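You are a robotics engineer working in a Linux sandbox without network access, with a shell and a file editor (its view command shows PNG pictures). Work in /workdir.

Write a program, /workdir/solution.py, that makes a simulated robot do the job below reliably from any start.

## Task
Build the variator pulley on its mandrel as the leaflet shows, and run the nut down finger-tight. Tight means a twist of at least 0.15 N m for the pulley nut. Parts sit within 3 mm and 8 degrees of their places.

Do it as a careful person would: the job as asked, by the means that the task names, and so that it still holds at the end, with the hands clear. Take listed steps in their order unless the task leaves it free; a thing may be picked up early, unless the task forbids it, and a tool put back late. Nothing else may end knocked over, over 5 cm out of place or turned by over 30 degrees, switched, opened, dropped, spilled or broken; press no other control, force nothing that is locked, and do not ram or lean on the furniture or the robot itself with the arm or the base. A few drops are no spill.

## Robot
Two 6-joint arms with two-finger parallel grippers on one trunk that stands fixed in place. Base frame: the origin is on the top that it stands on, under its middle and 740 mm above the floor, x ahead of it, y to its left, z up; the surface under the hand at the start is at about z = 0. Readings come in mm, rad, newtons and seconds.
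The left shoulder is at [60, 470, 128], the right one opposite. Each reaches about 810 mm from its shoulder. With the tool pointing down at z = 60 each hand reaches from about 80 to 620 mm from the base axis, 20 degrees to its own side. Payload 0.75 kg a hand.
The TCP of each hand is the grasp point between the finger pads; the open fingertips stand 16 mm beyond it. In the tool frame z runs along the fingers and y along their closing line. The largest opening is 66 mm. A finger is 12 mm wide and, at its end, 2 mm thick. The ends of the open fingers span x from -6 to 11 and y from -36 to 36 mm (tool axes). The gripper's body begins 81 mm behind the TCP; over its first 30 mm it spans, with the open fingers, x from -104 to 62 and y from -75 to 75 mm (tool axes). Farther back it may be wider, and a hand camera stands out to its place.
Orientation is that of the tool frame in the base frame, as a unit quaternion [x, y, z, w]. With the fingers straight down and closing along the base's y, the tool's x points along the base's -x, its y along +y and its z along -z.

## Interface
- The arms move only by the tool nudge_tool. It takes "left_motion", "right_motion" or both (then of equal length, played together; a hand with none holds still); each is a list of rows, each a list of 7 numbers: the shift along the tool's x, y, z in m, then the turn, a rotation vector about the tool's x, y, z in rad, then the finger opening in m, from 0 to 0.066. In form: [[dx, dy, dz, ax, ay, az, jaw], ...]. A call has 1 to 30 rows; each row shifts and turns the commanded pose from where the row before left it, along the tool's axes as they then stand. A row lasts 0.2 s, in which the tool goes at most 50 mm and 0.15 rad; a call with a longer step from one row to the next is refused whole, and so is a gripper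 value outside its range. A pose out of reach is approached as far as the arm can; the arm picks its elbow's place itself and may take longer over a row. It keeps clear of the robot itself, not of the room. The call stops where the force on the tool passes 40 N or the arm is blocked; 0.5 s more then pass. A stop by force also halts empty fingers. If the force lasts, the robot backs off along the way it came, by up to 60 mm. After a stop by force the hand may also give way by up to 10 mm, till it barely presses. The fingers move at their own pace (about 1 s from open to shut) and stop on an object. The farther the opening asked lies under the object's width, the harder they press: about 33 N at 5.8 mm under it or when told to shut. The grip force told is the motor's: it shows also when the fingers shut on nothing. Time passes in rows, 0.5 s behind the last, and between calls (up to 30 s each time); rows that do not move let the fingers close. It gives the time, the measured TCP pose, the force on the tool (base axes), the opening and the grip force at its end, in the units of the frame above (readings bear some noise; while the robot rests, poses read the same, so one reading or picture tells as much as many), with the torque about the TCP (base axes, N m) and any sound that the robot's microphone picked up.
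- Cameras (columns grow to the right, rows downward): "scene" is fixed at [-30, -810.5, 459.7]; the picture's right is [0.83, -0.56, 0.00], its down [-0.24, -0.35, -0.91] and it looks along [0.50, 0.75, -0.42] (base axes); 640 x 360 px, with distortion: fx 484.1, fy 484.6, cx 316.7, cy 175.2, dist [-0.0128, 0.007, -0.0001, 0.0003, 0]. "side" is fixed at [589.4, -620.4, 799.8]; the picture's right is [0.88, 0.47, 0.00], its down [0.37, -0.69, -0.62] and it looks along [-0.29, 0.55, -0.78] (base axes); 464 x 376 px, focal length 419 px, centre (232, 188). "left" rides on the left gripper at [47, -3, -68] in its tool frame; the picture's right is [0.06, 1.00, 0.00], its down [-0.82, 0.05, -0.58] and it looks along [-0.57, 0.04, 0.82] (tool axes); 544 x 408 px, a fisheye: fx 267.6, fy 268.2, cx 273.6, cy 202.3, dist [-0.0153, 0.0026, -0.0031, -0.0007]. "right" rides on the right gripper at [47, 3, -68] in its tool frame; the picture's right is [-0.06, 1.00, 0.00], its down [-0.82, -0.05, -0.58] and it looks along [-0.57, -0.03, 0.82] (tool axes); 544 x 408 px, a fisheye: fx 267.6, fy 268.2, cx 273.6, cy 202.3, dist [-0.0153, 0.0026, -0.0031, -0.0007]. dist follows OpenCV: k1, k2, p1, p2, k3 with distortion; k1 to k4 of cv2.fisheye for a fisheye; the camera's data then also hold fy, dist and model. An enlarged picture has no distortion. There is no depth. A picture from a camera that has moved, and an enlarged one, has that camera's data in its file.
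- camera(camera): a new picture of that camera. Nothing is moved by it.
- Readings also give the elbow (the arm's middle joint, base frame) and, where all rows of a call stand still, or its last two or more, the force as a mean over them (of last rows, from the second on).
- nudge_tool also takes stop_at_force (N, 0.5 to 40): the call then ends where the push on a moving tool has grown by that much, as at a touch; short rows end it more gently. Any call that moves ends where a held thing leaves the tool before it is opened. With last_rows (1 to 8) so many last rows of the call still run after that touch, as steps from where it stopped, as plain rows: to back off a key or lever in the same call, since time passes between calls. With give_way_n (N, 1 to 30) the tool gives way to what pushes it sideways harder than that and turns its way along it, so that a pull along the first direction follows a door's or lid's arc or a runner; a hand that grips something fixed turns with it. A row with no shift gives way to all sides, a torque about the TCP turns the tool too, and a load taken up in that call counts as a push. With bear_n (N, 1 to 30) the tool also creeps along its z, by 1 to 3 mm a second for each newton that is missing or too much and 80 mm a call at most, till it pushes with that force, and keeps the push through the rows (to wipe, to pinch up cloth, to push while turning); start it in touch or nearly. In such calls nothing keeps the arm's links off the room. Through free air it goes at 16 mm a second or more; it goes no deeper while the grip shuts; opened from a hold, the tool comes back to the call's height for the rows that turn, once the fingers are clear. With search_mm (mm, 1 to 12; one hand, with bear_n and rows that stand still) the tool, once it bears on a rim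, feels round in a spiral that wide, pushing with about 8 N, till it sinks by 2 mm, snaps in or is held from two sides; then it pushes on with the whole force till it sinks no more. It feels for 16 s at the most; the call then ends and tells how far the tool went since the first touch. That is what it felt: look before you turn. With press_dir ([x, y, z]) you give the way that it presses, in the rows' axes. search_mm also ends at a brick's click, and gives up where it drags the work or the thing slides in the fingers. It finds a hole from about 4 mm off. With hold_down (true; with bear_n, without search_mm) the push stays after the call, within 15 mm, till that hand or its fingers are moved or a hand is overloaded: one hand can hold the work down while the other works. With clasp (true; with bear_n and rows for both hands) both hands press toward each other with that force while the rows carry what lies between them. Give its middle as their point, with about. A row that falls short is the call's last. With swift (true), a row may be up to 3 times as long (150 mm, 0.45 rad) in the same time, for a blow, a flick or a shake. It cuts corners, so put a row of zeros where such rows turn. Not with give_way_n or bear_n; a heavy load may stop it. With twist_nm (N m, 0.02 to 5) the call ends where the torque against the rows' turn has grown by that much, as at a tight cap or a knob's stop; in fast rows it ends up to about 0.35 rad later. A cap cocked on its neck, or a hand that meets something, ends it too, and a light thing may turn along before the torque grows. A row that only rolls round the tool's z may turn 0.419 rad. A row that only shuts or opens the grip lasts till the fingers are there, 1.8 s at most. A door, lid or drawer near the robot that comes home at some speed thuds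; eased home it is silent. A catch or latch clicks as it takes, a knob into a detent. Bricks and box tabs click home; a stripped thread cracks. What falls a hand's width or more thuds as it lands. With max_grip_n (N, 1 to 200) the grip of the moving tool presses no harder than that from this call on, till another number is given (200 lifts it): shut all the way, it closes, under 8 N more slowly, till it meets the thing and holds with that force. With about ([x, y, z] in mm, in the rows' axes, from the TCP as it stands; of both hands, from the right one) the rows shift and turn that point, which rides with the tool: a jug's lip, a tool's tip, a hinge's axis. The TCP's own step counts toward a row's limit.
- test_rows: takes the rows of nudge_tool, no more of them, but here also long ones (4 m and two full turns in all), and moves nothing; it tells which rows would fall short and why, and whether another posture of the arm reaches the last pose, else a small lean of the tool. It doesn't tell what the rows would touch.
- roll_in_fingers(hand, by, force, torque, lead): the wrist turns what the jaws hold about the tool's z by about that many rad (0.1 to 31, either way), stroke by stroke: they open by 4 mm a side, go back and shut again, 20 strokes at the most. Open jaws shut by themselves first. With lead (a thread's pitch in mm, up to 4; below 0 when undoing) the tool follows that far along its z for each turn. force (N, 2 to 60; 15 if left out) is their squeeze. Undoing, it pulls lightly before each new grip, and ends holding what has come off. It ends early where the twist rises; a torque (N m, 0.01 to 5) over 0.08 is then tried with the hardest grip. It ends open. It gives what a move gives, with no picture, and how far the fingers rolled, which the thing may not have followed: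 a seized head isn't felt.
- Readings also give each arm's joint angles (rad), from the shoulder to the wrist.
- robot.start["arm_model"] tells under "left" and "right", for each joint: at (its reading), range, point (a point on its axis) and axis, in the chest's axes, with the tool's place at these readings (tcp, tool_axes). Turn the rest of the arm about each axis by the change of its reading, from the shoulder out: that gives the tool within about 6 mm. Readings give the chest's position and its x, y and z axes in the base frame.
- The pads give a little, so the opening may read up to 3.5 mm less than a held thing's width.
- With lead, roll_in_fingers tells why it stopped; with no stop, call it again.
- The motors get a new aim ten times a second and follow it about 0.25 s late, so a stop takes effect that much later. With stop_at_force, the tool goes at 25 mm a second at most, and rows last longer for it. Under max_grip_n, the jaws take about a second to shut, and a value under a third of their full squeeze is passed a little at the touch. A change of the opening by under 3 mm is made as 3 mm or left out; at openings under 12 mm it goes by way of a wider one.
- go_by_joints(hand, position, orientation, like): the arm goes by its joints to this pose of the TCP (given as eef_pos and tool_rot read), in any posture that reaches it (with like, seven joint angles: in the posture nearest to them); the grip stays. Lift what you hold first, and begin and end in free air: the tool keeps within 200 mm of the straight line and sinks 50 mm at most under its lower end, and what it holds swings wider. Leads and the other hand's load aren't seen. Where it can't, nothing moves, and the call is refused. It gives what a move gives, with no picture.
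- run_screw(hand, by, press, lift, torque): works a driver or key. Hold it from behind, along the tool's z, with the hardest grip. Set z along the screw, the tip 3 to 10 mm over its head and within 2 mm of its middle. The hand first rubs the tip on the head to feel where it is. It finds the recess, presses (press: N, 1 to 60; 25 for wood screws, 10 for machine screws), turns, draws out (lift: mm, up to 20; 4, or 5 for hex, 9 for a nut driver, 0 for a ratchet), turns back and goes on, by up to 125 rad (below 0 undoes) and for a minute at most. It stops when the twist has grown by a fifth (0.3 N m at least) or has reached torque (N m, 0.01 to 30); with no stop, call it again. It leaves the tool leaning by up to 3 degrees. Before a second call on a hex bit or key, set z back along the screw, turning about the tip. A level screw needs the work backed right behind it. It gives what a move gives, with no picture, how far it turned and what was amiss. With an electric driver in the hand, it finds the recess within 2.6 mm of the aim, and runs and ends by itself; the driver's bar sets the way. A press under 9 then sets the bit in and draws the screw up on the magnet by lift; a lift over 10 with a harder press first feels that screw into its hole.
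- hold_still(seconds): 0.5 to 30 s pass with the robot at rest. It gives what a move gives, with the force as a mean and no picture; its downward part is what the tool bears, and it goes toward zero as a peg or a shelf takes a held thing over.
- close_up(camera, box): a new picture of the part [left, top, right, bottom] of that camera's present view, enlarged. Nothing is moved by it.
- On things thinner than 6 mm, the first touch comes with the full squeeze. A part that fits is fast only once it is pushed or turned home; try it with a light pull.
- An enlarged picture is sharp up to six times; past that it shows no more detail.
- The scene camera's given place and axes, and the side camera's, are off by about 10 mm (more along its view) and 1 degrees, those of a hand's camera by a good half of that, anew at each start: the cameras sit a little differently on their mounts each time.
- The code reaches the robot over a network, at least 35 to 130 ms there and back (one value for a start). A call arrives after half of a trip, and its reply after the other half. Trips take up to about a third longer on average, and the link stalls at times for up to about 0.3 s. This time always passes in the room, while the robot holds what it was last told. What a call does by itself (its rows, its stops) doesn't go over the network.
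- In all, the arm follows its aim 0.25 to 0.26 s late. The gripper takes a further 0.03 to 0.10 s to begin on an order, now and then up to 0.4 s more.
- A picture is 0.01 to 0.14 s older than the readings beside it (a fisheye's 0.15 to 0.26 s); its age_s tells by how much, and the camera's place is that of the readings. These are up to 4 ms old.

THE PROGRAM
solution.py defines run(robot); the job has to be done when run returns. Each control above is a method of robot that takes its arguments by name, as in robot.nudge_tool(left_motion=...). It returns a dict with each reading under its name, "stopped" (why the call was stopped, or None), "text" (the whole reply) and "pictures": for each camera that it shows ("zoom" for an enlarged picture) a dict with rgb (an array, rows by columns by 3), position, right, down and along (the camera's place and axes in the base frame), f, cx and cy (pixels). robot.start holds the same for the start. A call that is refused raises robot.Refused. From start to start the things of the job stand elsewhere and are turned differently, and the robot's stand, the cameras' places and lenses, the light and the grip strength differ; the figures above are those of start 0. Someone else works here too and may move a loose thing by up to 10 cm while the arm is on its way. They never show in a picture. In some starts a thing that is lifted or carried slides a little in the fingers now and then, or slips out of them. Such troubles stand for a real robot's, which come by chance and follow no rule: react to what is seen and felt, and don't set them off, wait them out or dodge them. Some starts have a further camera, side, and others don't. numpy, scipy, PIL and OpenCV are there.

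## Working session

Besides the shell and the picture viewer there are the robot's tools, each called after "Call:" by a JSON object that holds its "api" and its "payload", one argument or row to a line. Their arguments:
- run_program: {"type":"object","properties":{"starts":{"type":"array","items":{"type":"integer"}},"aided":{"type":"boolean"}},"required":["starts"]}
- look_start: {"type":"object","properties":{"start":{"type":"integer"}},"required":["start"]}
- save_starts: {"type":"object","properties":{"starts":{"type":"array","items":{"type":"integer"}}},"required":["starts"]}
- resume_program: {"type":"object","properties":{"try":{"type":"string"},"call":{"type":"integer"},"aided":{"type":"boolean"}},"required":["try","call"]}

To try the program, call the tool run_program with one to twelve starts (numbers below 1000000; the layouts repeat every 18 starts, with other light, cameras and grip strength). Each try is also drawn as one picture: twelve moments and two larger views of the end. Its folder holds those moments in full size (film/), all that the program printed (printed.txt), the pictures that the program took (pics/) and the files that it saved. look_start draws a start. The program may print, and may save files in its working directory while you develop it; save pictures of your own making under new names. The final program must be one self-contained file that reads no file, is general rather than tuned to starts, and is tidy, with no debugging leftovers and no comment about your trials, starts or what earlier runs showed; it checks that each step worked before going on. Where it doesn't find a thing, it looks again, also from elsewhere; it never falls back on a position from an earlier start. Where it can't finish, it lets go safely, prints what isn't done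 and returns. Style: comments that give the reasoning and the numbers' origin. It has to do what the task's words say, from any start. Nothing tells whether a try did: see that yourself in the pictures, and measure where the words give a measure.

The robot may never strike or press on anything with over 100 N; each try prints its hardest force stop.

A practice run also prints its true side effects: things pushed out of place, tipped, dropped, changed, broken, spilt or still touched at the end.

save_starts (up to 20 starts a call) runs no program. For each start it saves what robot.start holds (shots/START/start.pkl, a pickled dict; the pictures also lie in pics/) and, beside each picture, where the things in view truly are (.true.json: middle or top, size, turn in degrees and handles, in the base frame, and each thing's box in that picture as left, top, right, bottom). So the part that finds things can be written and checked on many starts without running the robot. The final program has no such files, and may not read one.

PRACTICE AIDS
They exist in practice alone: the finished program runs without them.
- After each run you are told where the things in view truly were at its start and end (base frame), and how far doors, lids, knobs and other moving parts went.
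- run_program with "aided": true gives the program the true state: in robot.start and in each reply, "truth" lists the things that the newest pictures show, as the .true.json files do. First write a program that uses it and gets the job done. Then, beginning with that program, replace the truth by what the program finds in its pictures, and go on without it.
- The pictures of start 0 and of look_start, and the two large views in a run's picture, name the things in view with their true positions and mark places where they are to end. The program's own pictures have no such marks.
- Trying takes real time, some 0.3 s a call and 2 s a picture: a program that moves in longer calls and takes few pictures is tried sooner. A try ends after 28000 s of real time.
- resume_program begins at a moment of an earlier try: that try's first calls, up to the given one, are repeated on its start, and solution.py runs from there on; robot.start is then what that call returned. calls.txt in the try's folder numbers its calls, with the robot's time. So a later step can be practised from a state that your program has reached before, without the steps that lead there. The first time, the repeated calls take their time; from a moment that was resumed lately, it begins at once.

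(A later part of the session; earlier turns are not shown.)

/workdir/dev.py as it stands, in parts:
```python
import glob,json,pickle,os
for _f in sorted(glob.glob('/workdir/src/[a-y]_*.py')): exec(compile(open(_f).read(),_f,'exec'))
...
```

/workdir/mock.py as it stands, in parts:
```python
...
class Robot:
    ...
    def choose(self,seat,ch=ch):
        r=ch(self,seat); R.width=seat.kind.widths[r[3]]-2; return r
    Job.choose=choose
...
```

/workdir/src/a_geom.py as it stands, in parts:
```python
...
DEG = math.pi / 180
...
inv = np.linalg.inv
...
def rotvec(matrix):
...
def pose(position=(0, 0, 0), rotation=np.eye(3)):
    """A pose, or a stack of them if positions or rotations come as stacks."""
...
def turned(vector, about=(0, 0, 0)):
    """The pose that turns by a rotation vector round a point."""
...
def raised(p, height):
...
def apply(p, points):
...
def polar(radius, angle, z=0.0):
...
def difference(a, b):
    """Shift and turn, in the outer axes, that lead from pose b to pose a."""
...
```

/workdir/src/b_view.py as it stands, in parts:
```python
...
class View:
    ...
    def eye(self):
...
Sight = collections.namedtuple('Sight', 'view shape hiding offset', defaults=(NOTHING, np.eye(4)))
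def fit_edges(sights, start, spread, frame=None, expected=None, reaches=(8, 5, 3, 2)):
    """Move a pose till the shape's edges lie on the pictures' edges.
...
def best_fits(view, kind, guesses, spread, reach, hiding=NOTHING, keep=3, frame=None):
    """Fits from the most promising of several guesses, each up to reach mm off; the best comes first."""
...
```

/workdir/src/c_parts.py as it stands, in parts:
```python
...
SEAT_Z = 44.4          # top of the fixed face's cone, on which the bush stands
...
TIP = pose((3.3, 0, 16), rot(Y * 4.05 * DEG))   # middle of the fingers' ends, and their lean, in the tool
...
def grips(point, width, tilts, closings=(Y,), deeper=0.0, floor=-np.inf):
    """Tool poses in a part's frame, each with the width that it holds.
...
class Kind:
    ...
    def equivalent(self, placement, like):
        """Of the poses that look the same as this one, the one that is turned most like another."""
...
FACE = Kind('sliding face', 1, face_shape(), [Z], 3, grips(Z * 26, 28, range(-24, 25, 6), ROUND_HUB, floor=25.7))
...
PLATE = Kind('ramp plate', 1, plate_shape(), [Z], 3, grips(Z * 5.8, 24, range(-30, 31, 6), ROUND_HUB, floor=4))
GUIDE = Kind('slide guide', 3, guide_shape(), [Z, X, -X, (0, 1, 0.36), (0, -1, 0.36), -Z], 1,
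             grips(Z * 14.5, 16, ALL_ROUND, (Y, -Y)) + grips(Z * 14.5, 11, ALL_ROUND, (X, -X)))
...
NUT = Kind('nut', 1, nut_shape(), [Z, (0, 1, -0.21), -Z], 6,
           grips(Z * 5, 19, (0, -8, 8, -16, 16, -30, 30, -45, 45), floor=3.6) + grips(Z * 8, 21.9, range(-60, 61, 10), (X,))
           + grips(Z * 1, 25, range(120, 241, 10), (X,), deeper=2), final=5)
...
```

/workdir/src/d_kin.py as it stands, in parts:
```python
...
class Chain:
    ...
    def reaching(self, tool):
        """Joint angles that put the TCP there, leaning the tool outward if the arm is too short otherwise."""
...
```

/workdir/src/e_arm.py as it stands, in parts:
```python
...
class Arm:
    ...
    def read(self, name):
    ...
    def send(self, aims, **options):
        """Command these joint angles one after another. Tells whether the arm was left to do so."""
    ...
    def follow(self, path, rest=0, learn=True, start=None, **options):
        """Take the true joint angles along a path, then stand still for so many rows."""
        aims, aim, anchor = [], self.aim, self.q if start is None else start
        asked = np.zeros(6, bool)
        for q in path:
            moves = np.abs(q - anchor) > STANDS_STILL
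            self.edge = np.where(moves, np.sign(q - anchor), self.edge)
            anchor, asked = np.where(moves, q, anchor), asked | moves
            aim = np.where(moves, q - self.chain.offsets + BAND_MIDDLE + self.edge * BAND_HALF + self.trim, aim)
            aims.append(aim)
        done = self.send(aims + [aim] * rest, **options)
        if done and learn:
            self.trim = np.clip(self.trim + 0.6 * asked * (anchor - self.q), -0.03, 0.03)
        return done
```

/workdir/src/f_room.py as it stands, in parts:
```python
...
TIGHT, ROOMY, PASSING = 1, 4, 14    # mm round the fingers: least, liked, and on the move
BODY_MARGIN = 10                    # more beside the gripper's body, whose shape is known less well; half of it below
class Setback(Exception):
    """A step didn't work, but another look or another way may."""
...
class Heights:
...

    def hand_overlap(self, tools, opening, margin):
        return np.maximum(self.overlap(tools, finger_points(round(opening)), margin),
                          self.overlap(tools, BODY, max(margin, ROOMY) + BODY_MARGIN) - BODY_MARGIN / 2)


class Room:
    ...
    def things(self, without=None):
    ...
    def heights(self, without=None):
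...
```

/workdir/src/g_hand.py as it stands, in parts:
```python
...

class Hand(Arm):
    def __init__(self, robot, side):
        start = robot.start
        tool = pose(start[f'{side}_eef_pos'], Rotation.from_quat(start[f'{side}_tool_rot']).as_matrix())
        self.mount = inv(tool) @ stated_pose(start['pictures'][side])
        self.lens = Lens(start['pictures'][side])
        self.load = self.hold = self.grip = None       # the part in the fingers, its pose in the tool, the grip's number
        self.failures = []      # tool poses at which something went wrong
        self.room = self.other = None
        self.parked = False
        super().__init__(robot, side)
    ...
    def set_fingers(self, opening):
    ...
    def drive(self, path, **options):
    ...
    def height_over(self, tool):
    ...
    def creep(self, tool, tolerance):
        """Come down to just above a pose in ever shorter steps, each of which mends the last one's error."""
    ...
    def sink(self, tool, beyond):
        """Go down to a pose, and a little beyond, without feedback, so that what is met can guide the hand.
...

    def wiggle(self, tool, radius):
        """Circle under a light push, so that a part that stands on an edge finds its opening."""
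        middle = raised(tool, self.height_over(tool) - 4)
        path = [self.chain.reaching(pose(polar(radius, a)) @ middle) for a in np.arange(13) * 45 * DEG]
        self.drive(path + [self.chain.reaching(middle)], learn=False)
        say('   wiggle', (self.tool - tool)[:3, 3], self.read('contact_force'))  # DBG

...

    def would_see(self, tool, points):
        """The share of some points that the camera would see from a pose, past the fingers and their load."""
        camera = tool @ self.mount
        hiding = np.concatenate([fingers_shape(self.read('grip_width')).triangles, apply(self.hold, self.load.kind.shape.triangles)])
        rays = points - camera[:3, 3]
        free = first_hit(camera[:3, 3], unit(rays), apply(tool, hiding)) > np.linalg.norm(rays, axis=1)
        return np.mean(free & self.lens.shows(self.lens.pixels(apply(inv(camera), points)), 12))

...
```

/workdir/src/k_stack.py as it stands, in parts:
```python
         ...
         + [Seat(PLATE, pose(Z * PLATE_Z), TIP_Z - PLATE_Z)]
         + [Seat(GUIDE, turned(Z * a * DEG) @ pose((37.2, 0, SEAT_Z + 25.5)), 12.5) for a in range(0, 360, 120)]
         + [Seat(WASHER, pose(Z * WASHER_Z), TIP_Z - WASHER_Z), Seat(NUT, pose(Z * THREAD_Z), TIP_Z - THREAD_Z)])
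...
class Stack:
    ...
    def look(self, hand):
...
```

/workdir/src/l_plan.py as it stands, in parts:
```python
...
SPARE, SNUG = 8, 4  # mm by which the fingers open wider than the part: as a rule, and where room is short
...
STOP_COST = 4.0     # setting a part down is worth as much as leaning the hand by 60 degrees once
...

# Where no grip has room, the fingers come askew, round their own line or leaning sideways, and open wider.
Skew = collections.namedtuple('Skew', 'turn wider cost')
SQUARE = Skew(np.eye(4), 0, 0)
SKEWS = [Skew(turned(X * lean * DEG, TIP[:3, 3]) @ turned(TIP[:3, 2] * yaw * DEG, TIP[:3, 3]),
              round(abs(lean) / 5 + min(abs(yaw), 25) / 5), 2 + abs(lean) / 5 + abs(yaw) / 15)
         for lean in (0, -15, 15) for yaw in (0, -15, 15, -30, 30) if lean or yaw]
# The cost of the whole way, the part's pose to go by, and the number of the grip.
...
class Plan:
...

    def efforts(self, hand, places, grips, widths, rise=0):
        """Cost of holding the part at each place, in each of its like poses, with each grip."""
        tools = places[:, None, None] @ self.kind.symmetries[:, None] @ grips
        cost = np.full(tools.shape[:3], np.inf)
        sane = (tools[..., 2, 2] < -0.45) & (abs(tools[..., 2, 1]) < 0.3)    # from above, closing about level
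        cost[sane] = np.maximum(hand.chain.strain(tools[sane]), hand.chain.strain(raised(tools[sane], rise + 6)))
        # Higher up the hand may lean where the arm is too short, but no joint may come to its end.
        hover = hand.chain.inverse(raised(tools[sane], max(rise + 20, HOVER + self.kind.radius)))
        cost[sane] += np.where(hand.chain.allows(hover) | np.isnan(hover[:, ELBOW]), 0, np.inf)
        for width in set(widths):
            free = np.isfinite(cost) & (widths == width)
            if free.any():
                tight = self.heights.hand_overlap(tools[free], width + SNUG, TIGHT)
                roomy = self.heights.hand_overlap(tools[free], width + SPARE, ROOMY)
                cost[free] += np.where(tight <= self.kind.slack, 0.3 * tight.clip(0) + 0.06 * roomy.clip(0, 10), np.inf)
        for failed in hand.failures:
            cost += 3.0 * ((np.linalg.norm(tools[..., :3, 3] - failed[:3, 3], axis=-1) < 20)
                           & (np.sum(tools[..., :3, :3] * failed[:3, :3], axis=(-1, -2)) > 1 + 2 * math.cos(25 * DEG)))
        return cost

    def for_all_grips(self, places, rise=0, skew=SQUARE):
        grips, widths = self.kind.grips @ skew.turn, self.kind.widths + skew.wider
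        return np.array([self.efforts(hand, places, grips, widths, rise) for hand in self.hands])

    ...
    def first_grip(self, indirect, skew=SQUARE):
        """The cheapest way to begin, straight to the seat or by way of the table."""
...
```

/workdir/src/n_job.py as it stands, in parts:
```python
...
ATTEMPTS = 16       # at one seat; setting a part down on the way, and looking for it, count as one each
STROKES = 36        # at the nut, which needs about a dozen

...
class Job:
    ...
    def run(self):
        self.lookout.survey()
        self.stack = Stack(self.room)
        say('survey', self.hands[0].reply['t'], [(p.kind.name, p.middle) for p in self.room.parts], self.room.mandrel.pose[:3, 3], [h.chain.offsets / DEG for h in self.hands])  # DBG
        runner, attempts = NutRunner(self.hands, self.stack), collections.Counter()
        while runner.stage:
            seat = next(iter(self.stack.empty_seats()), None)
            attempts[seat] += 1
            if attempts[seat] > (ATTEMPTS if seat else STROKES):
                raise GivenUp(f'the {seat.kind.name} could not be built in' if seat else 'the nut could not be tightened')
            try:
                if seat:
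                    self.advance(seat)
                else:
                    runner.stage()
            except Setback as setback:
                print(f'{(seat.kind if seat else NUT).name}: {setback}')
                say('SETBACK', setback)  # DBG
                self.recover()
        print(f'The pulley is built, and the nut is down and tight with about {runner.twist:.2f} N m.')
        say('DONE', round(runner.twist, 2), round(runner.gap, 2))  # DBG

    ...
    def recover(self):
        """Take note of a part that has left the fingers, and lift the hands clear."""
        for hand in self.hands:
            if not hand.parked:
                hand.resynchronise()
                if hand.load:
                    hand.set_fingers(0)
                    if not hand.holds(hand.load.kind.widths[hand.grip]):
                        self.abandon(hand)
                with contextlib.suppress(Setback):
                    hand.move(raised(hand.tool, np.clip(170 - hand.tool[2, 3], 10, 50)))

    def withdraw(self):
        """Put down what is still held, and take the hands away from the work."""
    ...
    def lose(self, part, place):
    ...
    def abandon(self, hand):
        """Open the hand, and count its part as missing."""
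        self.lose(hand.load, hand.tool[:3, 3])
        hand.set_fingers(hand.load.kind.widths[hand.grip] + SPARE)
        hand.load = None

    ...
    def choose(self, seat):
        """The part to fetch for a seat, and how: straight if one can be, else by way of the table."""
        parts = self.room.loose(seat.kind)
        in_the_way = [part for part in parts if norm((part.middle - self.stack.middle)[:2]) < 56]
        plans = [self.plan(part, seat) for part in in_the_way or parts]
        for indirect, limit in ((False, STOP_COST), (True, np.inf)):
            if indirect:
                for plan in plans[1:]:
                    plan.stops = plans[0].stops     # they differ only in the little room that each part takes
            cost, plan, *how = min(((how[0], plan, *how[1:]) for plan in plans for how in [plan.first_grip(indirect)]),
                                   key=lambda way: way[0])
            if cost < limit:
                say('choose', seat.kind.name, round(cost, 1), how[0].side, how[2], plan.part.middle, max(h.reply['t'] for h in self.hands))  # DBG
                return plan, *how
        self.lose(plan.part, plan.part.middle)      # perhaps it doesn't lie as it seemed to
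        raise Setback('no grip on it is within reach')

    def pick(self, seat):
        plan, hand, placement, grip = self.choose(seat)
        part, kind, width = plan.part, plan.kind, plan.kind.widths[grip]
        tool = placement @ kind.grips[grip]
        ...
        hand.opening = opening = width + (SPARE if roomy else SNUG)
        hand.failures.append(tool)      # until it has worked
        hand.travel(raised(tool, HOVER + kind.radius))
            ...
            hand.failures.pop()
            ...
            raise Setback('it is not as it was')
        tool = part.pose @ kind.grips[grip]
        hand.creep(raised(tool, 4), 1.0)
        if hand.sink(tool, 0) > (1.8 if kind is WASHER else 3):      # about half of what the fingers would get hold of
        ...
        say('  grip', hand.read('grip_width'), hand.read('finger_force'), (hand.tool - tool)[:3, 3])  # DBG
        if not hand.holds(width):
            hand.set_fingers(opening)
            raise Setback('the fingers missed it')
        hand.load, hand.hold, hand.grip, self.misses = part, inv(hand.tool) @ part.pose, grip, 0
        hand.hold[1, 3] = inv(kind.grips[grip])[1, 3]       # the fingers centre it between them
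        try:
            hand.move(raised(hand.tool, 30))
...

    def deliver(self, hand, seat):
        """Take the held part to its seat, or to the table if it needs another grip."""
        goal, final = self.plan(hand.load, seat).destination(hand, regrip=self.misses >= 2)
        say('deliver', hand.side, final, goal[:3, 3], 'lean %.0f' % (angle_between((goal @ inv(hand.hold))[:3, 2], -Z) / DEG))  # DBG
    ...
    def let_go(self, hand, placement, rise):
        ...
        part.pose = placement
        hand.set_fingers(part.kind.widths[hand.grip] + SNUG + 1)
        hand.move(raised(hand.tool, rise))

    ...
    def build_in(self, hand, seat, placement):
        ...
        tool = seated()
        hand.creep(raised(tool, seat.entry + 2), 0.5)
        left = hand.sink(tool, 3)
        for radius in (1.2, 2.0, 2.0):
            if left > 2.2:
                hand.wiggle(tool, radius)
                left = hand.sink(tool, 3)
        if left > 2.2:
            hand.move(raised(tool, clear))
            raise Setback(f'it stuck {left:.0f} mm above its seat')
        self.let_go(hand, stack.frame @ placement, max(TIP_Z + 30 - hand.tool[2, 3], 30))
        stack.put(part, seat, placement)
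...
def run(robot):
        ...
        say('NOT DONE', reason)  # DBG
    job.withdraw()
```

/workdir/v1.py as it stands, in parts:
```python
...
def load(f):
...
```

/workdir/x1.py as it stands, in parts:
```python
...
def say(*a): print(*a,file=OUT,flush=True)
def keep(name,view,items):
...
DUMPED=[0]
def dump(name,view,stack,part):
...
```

```bash
cd /workdir && export OMP_NUM_THREADS=1; python - <<'EOF'
def sub(f,a,b,n=1):
    s=open(f).read(); assert s.count(a)>=1,(f,a); open(f,'w').write(s.replace(a,b,n))
f='src/f_room.py'
sub(f,"def hand_overlap(self, tools, opening, margin):","def hand_overlap(self, tools, opening, margin, leeway=0):")
sub(f,"- BODY_MARGIN / 2)","- BODY_MARGIN / 2 - leeway)")
f='src/l_plan.py'
sub(f,"""# Where no grip has room, the fingers come askew, round their own line or leaning sideways, and open wider.
Skew = collections.namedtuple('Skew', 'turn wider cost')
SQUARE = Skew(np.eye(4), 0, 0)
""","""# Where no grip has room, the fingers come askew, round their own line or leaning sideways, and open
# wider; and the gripper's body may come closer to things by some leeway.
Skew = collections.namedtuple('Skew', 'turn wider leeway cost')
SQUARE = Skew(np.eye(4), 0, 0, 0)
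""")
sub(f,"""              round(abs(lean) / 5 + min(abs(yaw), 25) / 5), 2 + abs(lean) / 5 + abs(yaw) / 15)
         for lean in (0, -15, 15) for yaw in (0, -15, 15, -30, 30) if lean or yaw]""","""              round(abs(lean) / 5 + min(abs(yaw), 25) / 5), 4, 2 + abs(lean) / 5 + abs(yaw) / 15)
         for lean in (0, -15, 15) for yaw in (0, -15, 15, -30, 30)]""")
sub(f,"def efforts(self, hand, places, grips, widths, rise=0):","def efforts(self, hand, places, grips, widths, rise=0, leeway=0):")
sub(f,"width + SNUG, TIGHT)","width + SNUG, TIGHT, leeway)")
sub(f,"self.efforts(hand, places, grips, widths, rise) for","self.efforts(hand, places, grips, widths, rise, skew.leeway) for")

f='src/n_job.py'
s=open(f).read()
a=s.index("        for indirect, limit in"); b=s.index("        hand.failures.append(tool)      # until")
s=s[:a]+'''        picks = [plan.first_grip(False) for plan in plans]
        if min(pick.cost for pick in picks) > STOP_COST:
            for plan in plans[1:]:
                plan.stops = plans[0].stops     # they differ only in the little room that each part takes
            picks += [plan.first_grip(True) for plan in plans]
        if min(pick.cost for pick in picks) > 3 * STOP_COST:
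            picks += [plan.first_grip(True, skew) for plan in plans for skew in SKEWS]
        pick = min(picks, key=lambda pick: pick.cost)
        if pick.cost == np.inf:
            self.lose(pick.plan.part, pick.plan.part.middle)    # perhaps it doesn't lie as it seemed to
            raise Setback('no grip on it is within reach')
        say('choose', seat.kind.name, round(pick.cost, 1), pick.hand.side, pick.grip, 'skew', rotvec(pick.skew.turn) / DEG, pick.plan.part.middle, max(h.reply['t'] for h in self.hands))  # DBG
        return pick

    def pick(self, seat):
        _, plan, hand, placement, grip, skew = self.choose(seat)
        part, kind, width = plan.part, plan.kind, plan.kind.widths[grip]
        approach = kind.grips[grip] @ skew.turn
        tool = placement @ approach
        roomy = plan.heights.hand_overlap(tool[None], width + skew.wider + SPARE, TIGHT, skew.leeway)[0] <= kind.slack
        hand.opening = opening = width + skew.wider + (SPARE if roomy else SNUG)
'''+s[b:]
s=s.replace("        tool = part.pose @ kind.grips[grip]\n","        tool = part.pose @ approach\n")
s=s.replace("""        if not hand.holds(width):
            hand.set_fingers(opening)
            raise Setback('the fingers missed it')
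        hand.load, hand.hold, hand.grip, self.misses = part, inv(hand.tool) @ part.pose, grip, 0
        hand.hold[1, 3] = inv(kind.grips[grip])[1, 3]       # the fingers centre it between them
""","""        if not hand.holds(width, skew.wider):
            hand.set_fingers(opening)
            raise Setback('the fingers missed it')
        hand.load, hand.hold, hand.grip, self.misses = part, inv(hand.tool) @ part.pose, grip, 0
        hand.hold[1, 3] = inv(approach)[1, 3]       # the fingers centre it between them
        if not skew.wider or hand.read('grip_width') < width:
            hand.hold = skew.turn @ hand.hold       # and as a rule they turn it square
        else:
            self.misses = MISSES
""")
s=s.replace("regrip=self.misses >= 2","regrip=self.misses >= MISSES")
s=s.replace("STROKES = 36 ","MISSES = 2          # with one grip, before the part is set down to be taken anew\nSTROKES = 36 ")
s=s.replace("""                if hand.load:
                    hand.set_fingers(0)
                    if not hand.holds(hand.load.kind.widths[hand.grip]):
                        self.abandon(hand)
""","""                if hand.load and hand.set_fingers(0) < 1:
                    self.abandon(hand)
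""")
s=s.replace("        hand.set_fingers(part.kind.widths[hand.grip] + SNUG + 1)\n","        hand.set_fingers(hand.read('grip_width') + SNUG + 2.5)      # the pads give 1.5 mm of that\n")
s=s.replace("        hand.set_fingers(hand.load.kind.widths[hand.grip] + SPARE)\n","        hand.set_fingers(max(hand.load.kind.widths[hand.grip], hand.read('grip_width')) + SPARE)\n")
s=s.replace("""        hand.creep(raised(tool, seat.entry + 2), 0.5)
        left = hand.sink(tool, 3)
        for radius in (1.2, 2.0, 2.0):
            if left > 2.2:
                hand.wiggle(tool, radius)
                left = hand.sink(tool, 3)
""","""        hand.creep(raised(tool, seat.entry + 2), 0.5)
        left = hand.sink(tool, 3)
        for size in (2, 3, 4):
            if left > 2.2:
                # A guide is only moved toward its rib, which stops it over the notch; sideways it would drag the plate round.
                outward = (stack.frame @ placement)[:3, 0]
                hand.wiggle(tool, [size * math.sin(a) * -outward if part.kind is GUIDE else polar(size, a)
                                   for a in np.arange(1, 9) * 45 * DEG])
                left = hand.sink(tool, 3)
""")
open(f,'w').write(s)

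f='src/g_hand.py'
s=open(f).read()
a=s.index("    def wiggle("); b=s.index("    def would_see(")
s=s[:a]+'''    def wiggle(self, tool, shifts):
        """Rub about under a light push, so that a part that stands on an edge finds its opening."""
        middle = raised(tool, self.height_over(tool) - 3)
        self.drive([self.chain.reaching(pose(shift) @ middle) for shift in [*shifts, np.zeros(3)]], learn=False)
        say('   wiggle', (self.tool - tool)[:3, 3], self.read('contact_force'))  # DBG

    def holds(self, width, wider=0):
        """Whether the fingers stand as they would on something that wide; the pads give by up to 3.5 mm."""
        return -5 < self.read('grip_width') - width < 1.5 + wider

    def inspect_load(self):
        """See how the part lies in the fingers: as it was taken, or slid along them, tipped or rolled between them."""
        kind, tips, expected = self.load.kind, self.tool @ pose(TIP[:3, 3]), self.tool @ self.hold
        view = self.look(apply(expected, kind.middle), kind.radius + 8)
        dump_hold(view, self, kind, tips, expected)  # DBG
        fit = fit_held(view, kind, tips, expected)
        hold = inv(self.tool) @ kind.equivalent(fit.pose, expected)
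        say('  hold', round(fit.match, 2), round(fit.support), difference(hold, self.hold) / [1, 1, 1, DEG, DEG, DEG], self.read('grip_width'))  # DBG
        keep('hold', view, [(kind.shape, fit.pose)])  # DBG
        if fit.match > 0.5:
            self.hold = hold
        return fit.match > 0.5

'''+s[b:]
s=s.replace('''

class Hand(Arm):''','''

def fit_held(view, kind, tips, expected):
    """One picture can take a near edge for a far one, so a part counts as moved only if that fits clearly better."""
    firm = fit_edges([Sight(view, kind.shape)], expected, [0.6, 0.6, 0.6, 1.5, 1.5, 1.5], tips, reaches=(12, 8, 5, 3, 2))
    rolls = (0, -8, 8, -16, 16, -24, 24) if kind in (FACE, PLATE) else (0,)
    guesses = [turned(tips[:3, 1] * a * DEG, tips[:3, 3]) @ expected @ turned(Z * roll * DEG)
               for a in (0, -8, 8, -16, 16, -26, 26) for roll in rolls]
    moved = best_fits(view, kind, guesses, [6, 1.5, 6, 3, 6, 5], 7, frame=tips)[0]
    say('   firm %.2f %.0f  moved %.2f %.0f' % (*firm[1:], *moved[1:]))  # DBG
    return moved if moved.support > 1.1 * firm.support + 4 else firm


class Hand(Arm):''')
open(f,'w').write(s)
sub('src/c_parts.py',"grips(Z * 5, 19, (0, -8, 8, -16, 16, -30, 30, -45, 45), floor=3.6)","grips(Z * 6.5, 19, (0, -8, 8, -16, 16, -30, 30, -45, 45), floor=4.5)")
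sub('src/k_stack.py',"pose((37.2, 0, SEAT_Z + 25.5))","pose((37.1, 0, SEAT_Z + 25.5))")
sub('src/e_arm.py',"""        done = self.send(aims + [aim] * rest, **options)
""","""        before, aim_before = self.angles, self.aim  # DBG
        done = self.send(aims + [aim] * rest, **options)
        ARMLOG.append((self.side, before, aim_before, np.array(aims), np.array(path) - self.chain.offsets, self.angles, done, learn, rest, self.read('contact_force'), getattr(self, 'load', None) and self.load.kind.name, self.edge, self.trim))  # DBG
""")
sub('src/n_job.py',"    job.withdraw()\n","    job.withdraw()\n    pickle.dump(ARMLOG, open('arm.pkl', 'wb'))  # DBG\n")
sub('src/n_job.py',"        runner, attempts =","        pickle.dump(dict(ground=cv2.imencode('.png', np.uint16(self.room.ground * 10))[1], things=[(p.kind.name, p.pose) for p in self.room.things()], offsets=[h.chain.offsets for h in self.hands]), open('room.pkl', 'wb'))  # DBG\n        runner, attempts =")
open('x1.py','a').write('''ARMLOG=[]
def dump_hold(view,hand,kind,tips,expected):
    DUMPED[0]+=1
    pickle.dump(dict(jpg=cv2.imencode('.png',view.rgb)[1],lens=view.lens.__dict__,camera=view.camera,blockers=view.blockers,kind=kind.name,tips=tips,expected=expected,tool=hand.tool,grip=hand.grip,part=id(hand.load)),open('d%03d_hold.pkl'%DUMPED[0],'wb'))
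''')
open('dev.py','a').write('''def dump_hold(*a): pass
ARMLOG=[]
''')
EOF
sed -i 's/^import glob,json,pickle,os$/import glob,json,pickle,os/' dev.py; sed -i 's/R.width=seat.kind.widths\[r\[3\]\]-2/R.width=seat.kind.widths[r.grip]-2/' mock.py; timeout 500 python mock.py 10 12; rm -f arm.pkl room.pkl; ./mk.sh x1.py
```

```text
The pulley is built, and the nut is down and tight with about 0.35 N m.
10 calls 518 pics 82 t 773 cpu 36
The pulley is built, and the nut is down and tight with about 0.35 N m.
12 calls 472 pics 76 t 711 cpu 30
```

```bash
cd /workdir; ls; wc -l src/*.py solution.py; cat mk.sh; cat x1.py
```

```text
c1.py
c5.py
dev.py
e.py
g1.py
m2.py
m3.py
m4.py
m5.py
m6.py
mk.sh
mock.py
mont.py
old
p1.py
p2.py
p3.py
p4.py
pics
runs
s1.py
s2.py
s3.py
s4.py
s5.py
shots
solution.py
src
start0
t.py
tr.py
v
v1.py
x1.py
   216 src/a_geom.py
   215 src/b_view.py
   242 src/c_parts.py
    87 src/d_kin.py
    89 src/e_arm.py
   123 src/f_room.py
   222 src/g_hand.py
    63 src/h_calibrate.py
   122 src/i_chart.py
   162 src/j_lookout.py
   125 src/k_stack.py
   125 src/l_plan.py
   110 src/m_nut.py
   283 src/n_job.py
  2205 solution.py
  4389 total
#!/bin/bash
cd /workdir; cat src/[a-y]_*.py "$@" > solution.py


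import pickle,time,sys
np.set_printoptions(precision=2,suppress=True,linewidth=200)
OUT=open('out.txt','w'); KEPT=[0]
def say(*a): print(*a,file=OUT,flush=True)
def keep(name,view,items):
    im=cv2.resize(view.rgb,None,fx=1.5,fy=1.5,interpolation=cv2.INTER_CUBIC); raw=im.copy()
    for k,(shape,T) in enumerate(items):
        hid=np.concatenate([NOTHING]+[apply(t,s.triangles) for s,t in items if s is not shape])
        for u in (view.pixels(view.edge_samples(shape,T,hid)[0])+.5)*1.5-.5: cv2.circle(im,(int(round(u[0])),int(round(u[1]))),1,[(0,255,255),(255,0,255)][k%2],-1)
    KEPT[0]+=1; cv2.imwrite('k%03d_%s.jpg'%(KEPT[0],name),im[...,::-1]); print('    [k%03d]'%KEPT[0],file=OUT)
DUMPED=[0]
def dump(name,view,stack,part):
    DUMPED[0]+=1
    pickle.dump(dict(jpg=cv2.imencode('.png',view.rgb)[1],lens=view.lens.__dict__,camera=view.camera,blockers=view.blockers,frame=stack.frame,
        members=[(p.kind.name,p.in_frame,p is part) for p in sorted(stack.room.built(),key=lambda p:SEATS.index(p.seat))]),open('d%03d_%s.pkl'%(DUMPED[0],name),'wb'))
ARMLOG=[]
def dump_hold(view,hand,kind,tips,expected):
    DUMPED[0]+=1
    pickle.dump(dict(jpg=cv2.imencode('.png',view.rgb)[1],lens=view.lens.__dict__,camera=view.camera,blockers=view.blockers,kind=kind.name,tips=tips,expected=expected,tool=hand.tool,grip=hand.grip,part=id(hand.load)),open('d%03d_hold.pkl'%DUMPED[0],'wb'))
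```

Call:
{"api": "run_program", "payload": {
  "starts": [28,30,14,15,16,17]
}}

```text
start 28: the program ran to its end; ended at 1104 s after 719 calls; force stops 6, the hardest at 47 N; side effects: none; picture: runs/024_start28/film.png
truly, at the start (base frame, mm): steel bush middle [141.0, 44.0, 17.0], turned -116.0 degrees; sliding pulley face middle [211.0, 287.0, 19.0], turned 23.0 degrees; ramp plate middle [224.0, 496.0, 5.0], turned 143.0 degrees; roller weight middle [143.0, -70.0, 17.0], turned -89.0 degrees; roller weight middle [141.0, -115.0, 17.0], turned -90.0 degrees; roller weight middle [141.0, -160.0, 17.0], turned -90.0 degrees; roller weight middle [179.0, -70.0, 17.0], turned -90.0 degrees; roller weight middle [179.0, -115.0, 17.0], turned -90.0 degrees; roller weight middle [179.0, -160.0, 17.0], turned -90.0 degrees; slide guide middle [295.0, -290.0, 10.0], turned 61.0 degrees; slide guide middle [109.0, 5.0, 10.0], turned -174.0 degrees; slide guide middle [336.0, 130.0, 10.0], turned 162.0 degrees; thick washer middle [271.0, -171.0, 10.0], turned -97.0 degrees; pulley nut middle [330.0, -36.0, 7.0], turned 128.0 degrees; leaflet middle [484.0, 90.0, 133.0], turned -90.0 degrees
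truly, at the end (base frame, mm): steel bush middle [240.0, 90.0, 61.0], turned -163.0 degrees; sliding pulley face middle [241.0, 90.0, 63.0], turned 4.0 degrees; ramp plate middle [240.0, 90.0, 82.0], turned 125.0 degrees; roller weight middle [229.0, 66.0, 67.0], turned -116.0 degrees; roller weight middle [226.0, 111.0, 67.0], turned -56.0 degrees; roller weight middle [252.0, 113.0, 67.0], turned -115.0 degrees; roller weight middle [256.0, 69.0, 67.0], turned 124.0 degrees; roller weight middle [267.0, 92.0, 67.0], turned -176.0 degrees; roller weight middle [215.0, 88.0, 67.0], turned 4.0 degrees; slide guide middle [271.0, 111.0, 80.0], turned 34.0 degrees; slide guide middle [207.0, 106.0, 80.0], turned 155.0 degrees; slide guide middle [243.0, 53.0, 80.0], turned -85.0 degrees; thick washer middle [271.0, -171.0, 10.0], turned -97.0 degrees; pulley nut middle [330.0, -36.0, 7.0], turned 128.0 degrees
slide guide: it stuck 9 mm above its seat
washer: the fingers met something
washer: the fingers met something
washer: the right hand was stopped: stopped in row 2 (right hand): the force on the tool passed its limit at 42 N (the readings are from after the stop); the commanded pose is now the measured one
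washer: the fingers met something
washer: the right hand was stopped: stopped in row 1 (right hand): the force on the tool passed its limit at 46 N (the readings are from after the stop); the commanded pose is now the measured one
washer: the fingers met something
washer: the fingers met something
washer: the right hand was stopped: stopped in row 1 (right hand): the force on the tool passed its limit at 42 N (the readings are from after the stop); the commanded pose is now the measured one
washer: the right hand was stopped: stopped in row 2 (right hand): the force on the tool passed its limit at 40 N (the readings are from after the stop); the commanded pose is now the measured one
washer: the fingers met something
washer: the fingers met something
washer: the right hand was stopped: stopped in row 2 (right hand): the force on the tool passed its limit at 46 N (the readings are from after the stop); the commanded pose is now the measured one
washer: the fingers met something
washer: the right hand was stopped: stopped in row 1 (right hand): the force on the tool passed its limit at 47 N (the readings are from after the stop); the commanded pose is now the measured one
washer: the fingers met something
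washer: the fingers met something
Not done: the washer could not be built in. Still to do: 1 x washer, 1 x nut, tightening the nut.

start 30: the program ran to its end; ended at 1056 s after 582 calls; force stops 0; side effects: none; picture: runs/024_start30/film.png
truly, at the start (base frame, mm): steel bush middle [45.0, 324.0, 17.0], turned 5.0 degrees; sliding pulley face middle [169.0, 254.0, 19.0], turned 74.0 degrees; ramp plate middle [344.0, 382.0, 5.0], turned 153.0 degrees; roller weight middle [191.0, -120.0, 17.0], turned -90.0 degrees; roller weight middle [192.0, -165.0, 17.0], turned -87.0 degrees; roller weight middle [199.0, -210.0, 17.0], turned -94.0 degrees; roller weight middle [223.0, -120.0, 17.0], turned -88.0 degrees; roller weight middle [229.0, -165.0, 17.0], turned -90.0 degrees; roller weight middle [229.0, -210.0, 17.0], turned -90.0 degrees; slide guide middle [130.0, 70.0, 10.0], turned 46.0 degrees; slide guide middle [367.0, 57.0, 6.0], turned 118.0 degrees; slide guide middle [378.0, -58.0, 10.0], turned -128.0 degrees; thick washer middle [316.0, -244.0, 18.0], turned -89.0 degrees; pulley nut middle [310.0, 228.0, 7.0], turned 124.0 degrees; leaflet middle [504.0, -53.0, 133.0], turned -90.0 degrees
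truly, at the end (base frame, mm): steel bush middle [290.0, 40.0, 61.0], turned -100.0 degrees; sliding pulley face middle [290.0, 39.0, 63.0], turned 127.0 degrees; ramp plate middle [290.0, 40.0, 82.0], turned 127.0 degrees; roller weight middle [316.0, 42.0, 67.0], turned 7.0 degrees; roller weight middle [280.0, 16.0, 67.0], turned -113.0 degrees; roller weight middle [275.0, 60.0, 67.0], turned -53.0 degrees; roller weight middle [306.0, 19.0, 67.0], turned -53.0 degrees; roller weight middle [301.0, 63.0, 67.0], turned -113.0 degrees; roller weight middle [264.0, 37.0, 67.0], turned -173.0 degrees; slide guide middle [320.0, 62.0, 80.0], turned 37.0 degrees; slide guide middle [256.0, 54.0, 80.0], turned 157.0 degrees; slide guide middle [295.0, 3.0, 80.0], turned -83.0 degrees; thick washer middle [316.0, -244.0, 18.0], turned -89.0 degrees; pulley nut middle [310.0, 228.0, 7.0], turned 124.0 degrees
washer: it is not as it was
Not done: no washer was found. Still to do: 1 x washer, 1 x nut, tightening the nut.

start 14: the program ran to its end; ended at 1239 s after 717 calls; force stops 0; side effects: none; picture: runs/024_start14/film.png
truly, at the start (base frame, mm): steel bush middle [294.0, 68.0, 17.0], turned -57.0 degrees; sliding pulley face middle [174.0, 168.0, 19.0], turned -14.0 degrees; ramp plate middle [350.0, 216.0, 5.0], turned -153.0 degrees; roller weight middle [291.0, -220.0, 17.0], turned -90.0 degrees; roller weight middle [291.0, -265.0, 17.0], turned -90.0 degrees; roller weight middle [286.0, -310.0, 17.0], turned -90.0 degrees; roller weight middle [321.0, -220.0, 17.0], turned -90.0 degrees; roller weight middle [329.0, -265.0, 17.0], turned -90.0 degrees; roller weight middle [320.0, -310.0, 17.0], turned -90.0 degrees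; slide guide middle [313.0, -139.0, 6.0], turned -11.0 degrees; slide guide middle [311.0, -398.0, 10.0], turned 39.0 degrees; slide guide middle [348.0, 40.0, 10.0], turned -169.0 degrees; thick washer middle [411.0, -324.0, 10.0], turned -95.0 degrees; pulley nut middle [275.0, -143.0, 7.0], turned 155.0 degrees; leaflet middle [578.0, -73.0, 133.0], turned -89.0 degrees
truly, at the end (base frame, mm): steel bush middle [390.0, -60.0, 61.0], turned -72.0 degrees; sliding pulley face middle [390.0, -60.0, 63.0], turned -114.0 degrees; ramp plate middle [390.0, -60.0, 82.0], turned -115.0 degrees; roller weight middle [405.0, -81.0, 67.0], turned -54.0 degrees; roller weight middle [401.0, -36.0, 67.0], turned -114.0 degrees; roller weight middle [364.0, -62.0, 67.0], turned -173.0 degrees; roller weight middle [416.0, -57.0, 67.0], turned 6.0 degrees; roller weight middle [375.0, -39.0, 67.0], turned -54.0 degrees; roller weight middle [380.0, -83.0, 67.0], turned -114.0 degrees; slide guide middle [357.0, -44.0, 80.0], turned 155.0 degrees; slide guide middle [394.0, -97.0, 80.0], turned -84.0 degrees; slide guide middle [420.0, -38.0, 80.0], turned 36.0 degrees; thick washer middle [390.0, -59.0, 89.0], turned -131.0 degrees; pulley nut middle [390.0, -60.0, 97.0], turned 136.0 degrees
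The pulley is built, and the nut is down and tight with about 0.28 N m.

start 15: the program ran to its end; ended at 1167 s after 706 calls; force stops 0; side effects: none; picture: runs/024_start15/film.png
truly, at the start (base frame, mm): steel bush middle [126.0, 262.0, 17.0], turned 112.0 degrees; sliding pulley face middle [325.0, 406.0, 19.0], turned 169.0 degrees; ramp plate middle [474.0, 370.0, 5.0], turned 91.0 degrees; roller weight middle [241.0, -70.0, 17.0], turned -90.0 degrees; roller weight middle [241.0, -115.0, 17.0], turned -90.0 degrees; roller weight middle [241.0, -160.0, 17.0], turned -90.0 degrees; roller weight middle [271.0, -70.0, 17.0], turned -90.0 degrees; roller weight middle [279.0, -115.0, 17.0], turned -90.0 degrees; roller weight middle [279.0, -160.0, 17.0], turned -90.0 degrees; slide guide middle [180.0, 151.0, 10.0], turned 161.0 degrees; slide guide middle [476.0, -158.0, 10.0], turned -14.0 degrees; slide guide middle [396.0, -288.0, 10.0], turned -9.0 degrees; thick washer middle [364.0, -143.0, 14.0], turned -95.0 degrees; pulley nut middle [194.0, 59.0, 7.0], turned -111.0 degrees; leaflet middle [567.0, 92.0, 133.0], turned -90.0 degrees
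truly, at the end (base frame, mm): steel bush middle [340.0, 90.0, 61.0], turned 140.0 degrees; sliding pulley face middle [340.0, 90.0, 63.0], turned 127.0 degrees; ramp plate middle [340.0, 90.0, 82.0], turned 6.0 degrees; roller weight middle [355.0, 69.0, 67.0], turned -53.0 degrees; roller weight middle [351.0, 114.0, 67.0], turned -113.0 degrees; roller weight middle [314.0, 88.0, 67.0], turned 7.0 degrees; roller weight middle [366.0, 93.0, 67.0], turned 7.0 degrees; roller weight middle [324.0, 111.0, 67.0], turned -53.0 degrees; roller weight middle [329.0, 66.0, 67.0], turned -113.0 degrees; slide guide middle [344.0, 53.0, 80.0], turned -84.0 degrees; slide guide middle [306.0, 105.0, 80.0], turned 156.0 degrees; slide guide middle [370.0, 112.0, 80.0], turned 36.0 degrees; thick washer middle [340.0, 90.0, 89.0], turned -91.0 degrees; pulley nut middle [340.0, 90.0, 97.0], turned -162.0 degrees
washer: it is not as it was
The pulley is built, and the nut is down and tight with about 0.33 N m.

start 16: the program ran to its end; ended at 1036 s after 646 calls; force stops 0; side effects: none; picture: runs/024_start16/film.png
truly, at the start (base frame, mm): steel bush middle [402.0, 442.0, 17.0], turned 90.0 degrees; sliding pulley face middle [187.0, 54.0, 19.0], turned 175.0 degrees; ramp plate middle [262.0, 322.0, 5.0], turned -168.0 degrees; roller weight middle [246.0, -120.0, 17.0], turned -89.0 degrees; roller weight middle [241.0, -165.0, 17.0], turned -90.0 degrees; roller weight middle [241.0, -210.0, 17.0], turned -90.0 degrees; roller weight middle [279.0, -120.0, 17.0], turned -90.0 degrees; roller weight middle [275.0, -165.0, 17.0], turned -90.0 degrees; roller weight middle [281.0, -210.0, 17.0], turned -90.0 degrees; slide guide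 middle [482.0, -145.0, 10.0], turned 16.0 degrees; slide guide middle [446.0, -258.0, 10.0], turned 6.0 degrees; slide guide middle [78.0, -144.0, 10.0], turned -76.0 degrees; thick washer middle [367.0, -244.0, 18.0], turned -90.0 degrees; pulley nut middle [398.0, 208.0, 7.0], turned 101.0 degrees; leaflet middle [564.0, 115.0, 133.0], turned -94.0 degrees
truly, at the end (base frame, mm): steel bush middle [340.0, 40.0, 61.0], turned 18.0 degrees; sliding pulley face middle [340.0, 40.0, 63.0], turned -117.0 degrees; ramp plate middle [340.0, 40.0, 82.0], turned 122.0 degrees; roller weight middle [366.0, 41.0, 67.0], turned 3.0 degrees; roller weight middle [351.0, 64.0, 67.0], turned -117.0 degrees; roller weight middle [314.0, 40.0, 67.0], turned -177.0 degrees; roller weight middle [353.0, 18.0, 67.0], turned -57.0 degrees; roller weight middle [325.0, 62.0, 67.0], turned -57.0 degrees; roller weight middle [328.0, 17.0, 67.0], turned -117.0 degrees; slide guide middle [371.0, 60.0, 80.0], turned 32.0 degrees; slide guide middle [341.0, 3.0, 80.0], turned -88.0 degrees; slide guide middle [308.0, 57.0, 80.0], turned 153.0 degrees; thick washer middle [340.0, 41.0, 89.0], turned -46.0 degrees; pulley nut middle [340.0, 40.0, 97.0], turned 75.0 degrees
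The pulley is built, and the nut is down and tight with about 0.31 N m.

start 17: the program ran to its end; ended at 1170 s after 532 calls; force stops 0; side effects: none; picture: runs/024_start17/film.png
truly, at the start (base frame, mm): steel bush middle [186.0, -75.0, 17.0], turned 88.0 degrees; sliding pulley face middle [341.0, 120.0, 19.0], turned -106.0 degrees; ramp plate middle [141.0, 213.0, 5.0], turned -66.0 degrees; roller weight middle [191.0, -220.0, 17.0], turned -90.0 degrees; roller weight middle [191.0, -265.0, 17.0], turned -90.0 degrees; roller weight middle [191.0, -310.0, 17.0], turned -90.0 degrees; roller weight middle [229.0, -220.0, 17.0], turned -90.0 degrees; roller weight middle [229.0, -265.0, 17.0], turned -90.0 degrees; roller weight middle [229.0, -310.0, 17.0], turned -90.0 degrees; slide guide middle [137.0, -65.0, 10.0], turned -20.0 degrees; slide guide middle [39.0, -115.0, 10.0], turned -6.0 degrees; slide guide middle [373.0, -357.0, 10.0], turned 138.0 degrees; thick washer middle [321.0, -296.0, 14.0], turned -107.0 degrees; pulley nut middle [303.0, 240.0, 7.0], turned 33.0 degrees; leaflet middle [532.0, -84.0, 133.0], turned -90.0 degrees
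truly, at the end (base frame, mm): steel bush middle [290.0, -60.0, 61.0], turned 75.0 degrees; sliding pulley face middle [290.0, -61.0, 63.0], turned -121.0 degrees; ramp plate middle [290.0, -60.0, 82.0], turned -2.0 degrees; roller weight middle [303.0, -83.0, 67.0], turned -62.0 degrees; roller weight middle [316.0, -62.0, 67.0], turned 179.0 degrees; roller weight middle [277.0, -38.0, 67.0], turned 119.0 degrees; roller weight middle [304.0, -39.0, 67.0], turned -121.0 degrees; roller weight middle [264.0, -59.0, 67.0], turned 179.0 degrees; roller weight middle [277.0, -83.0, 67.0], turned -121.0 degrees; slide guide middle [289.0, -97.0, 80.0], turned -91.0 degrees; slide guide middle [322.0, -43.0, 80.0], turned 28.0 degrees; slide guide middle [373.0, -357.0, 10.0], turned 138.0 degrees; thick washer middle [321.0, -296.0, 14.0], turned -107.0 degrees; pulley nut middle [303.0, 240.0, 7.0], turned 33.0 degrees
slide guide: it is not as it was
slide guide: it is not as it was
slide guide: it is not as it was
slide guide: it is not as it was
slide guide: no grip on it is within reach
slide guide: it is not as it was
slide guide: it is not as it was
slide guide: it is not as it was
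Not done: the slide guide could not be built in. Still to do: 1 x slide guide, 1 x washer, 1 x nut, tightening the nut.
```

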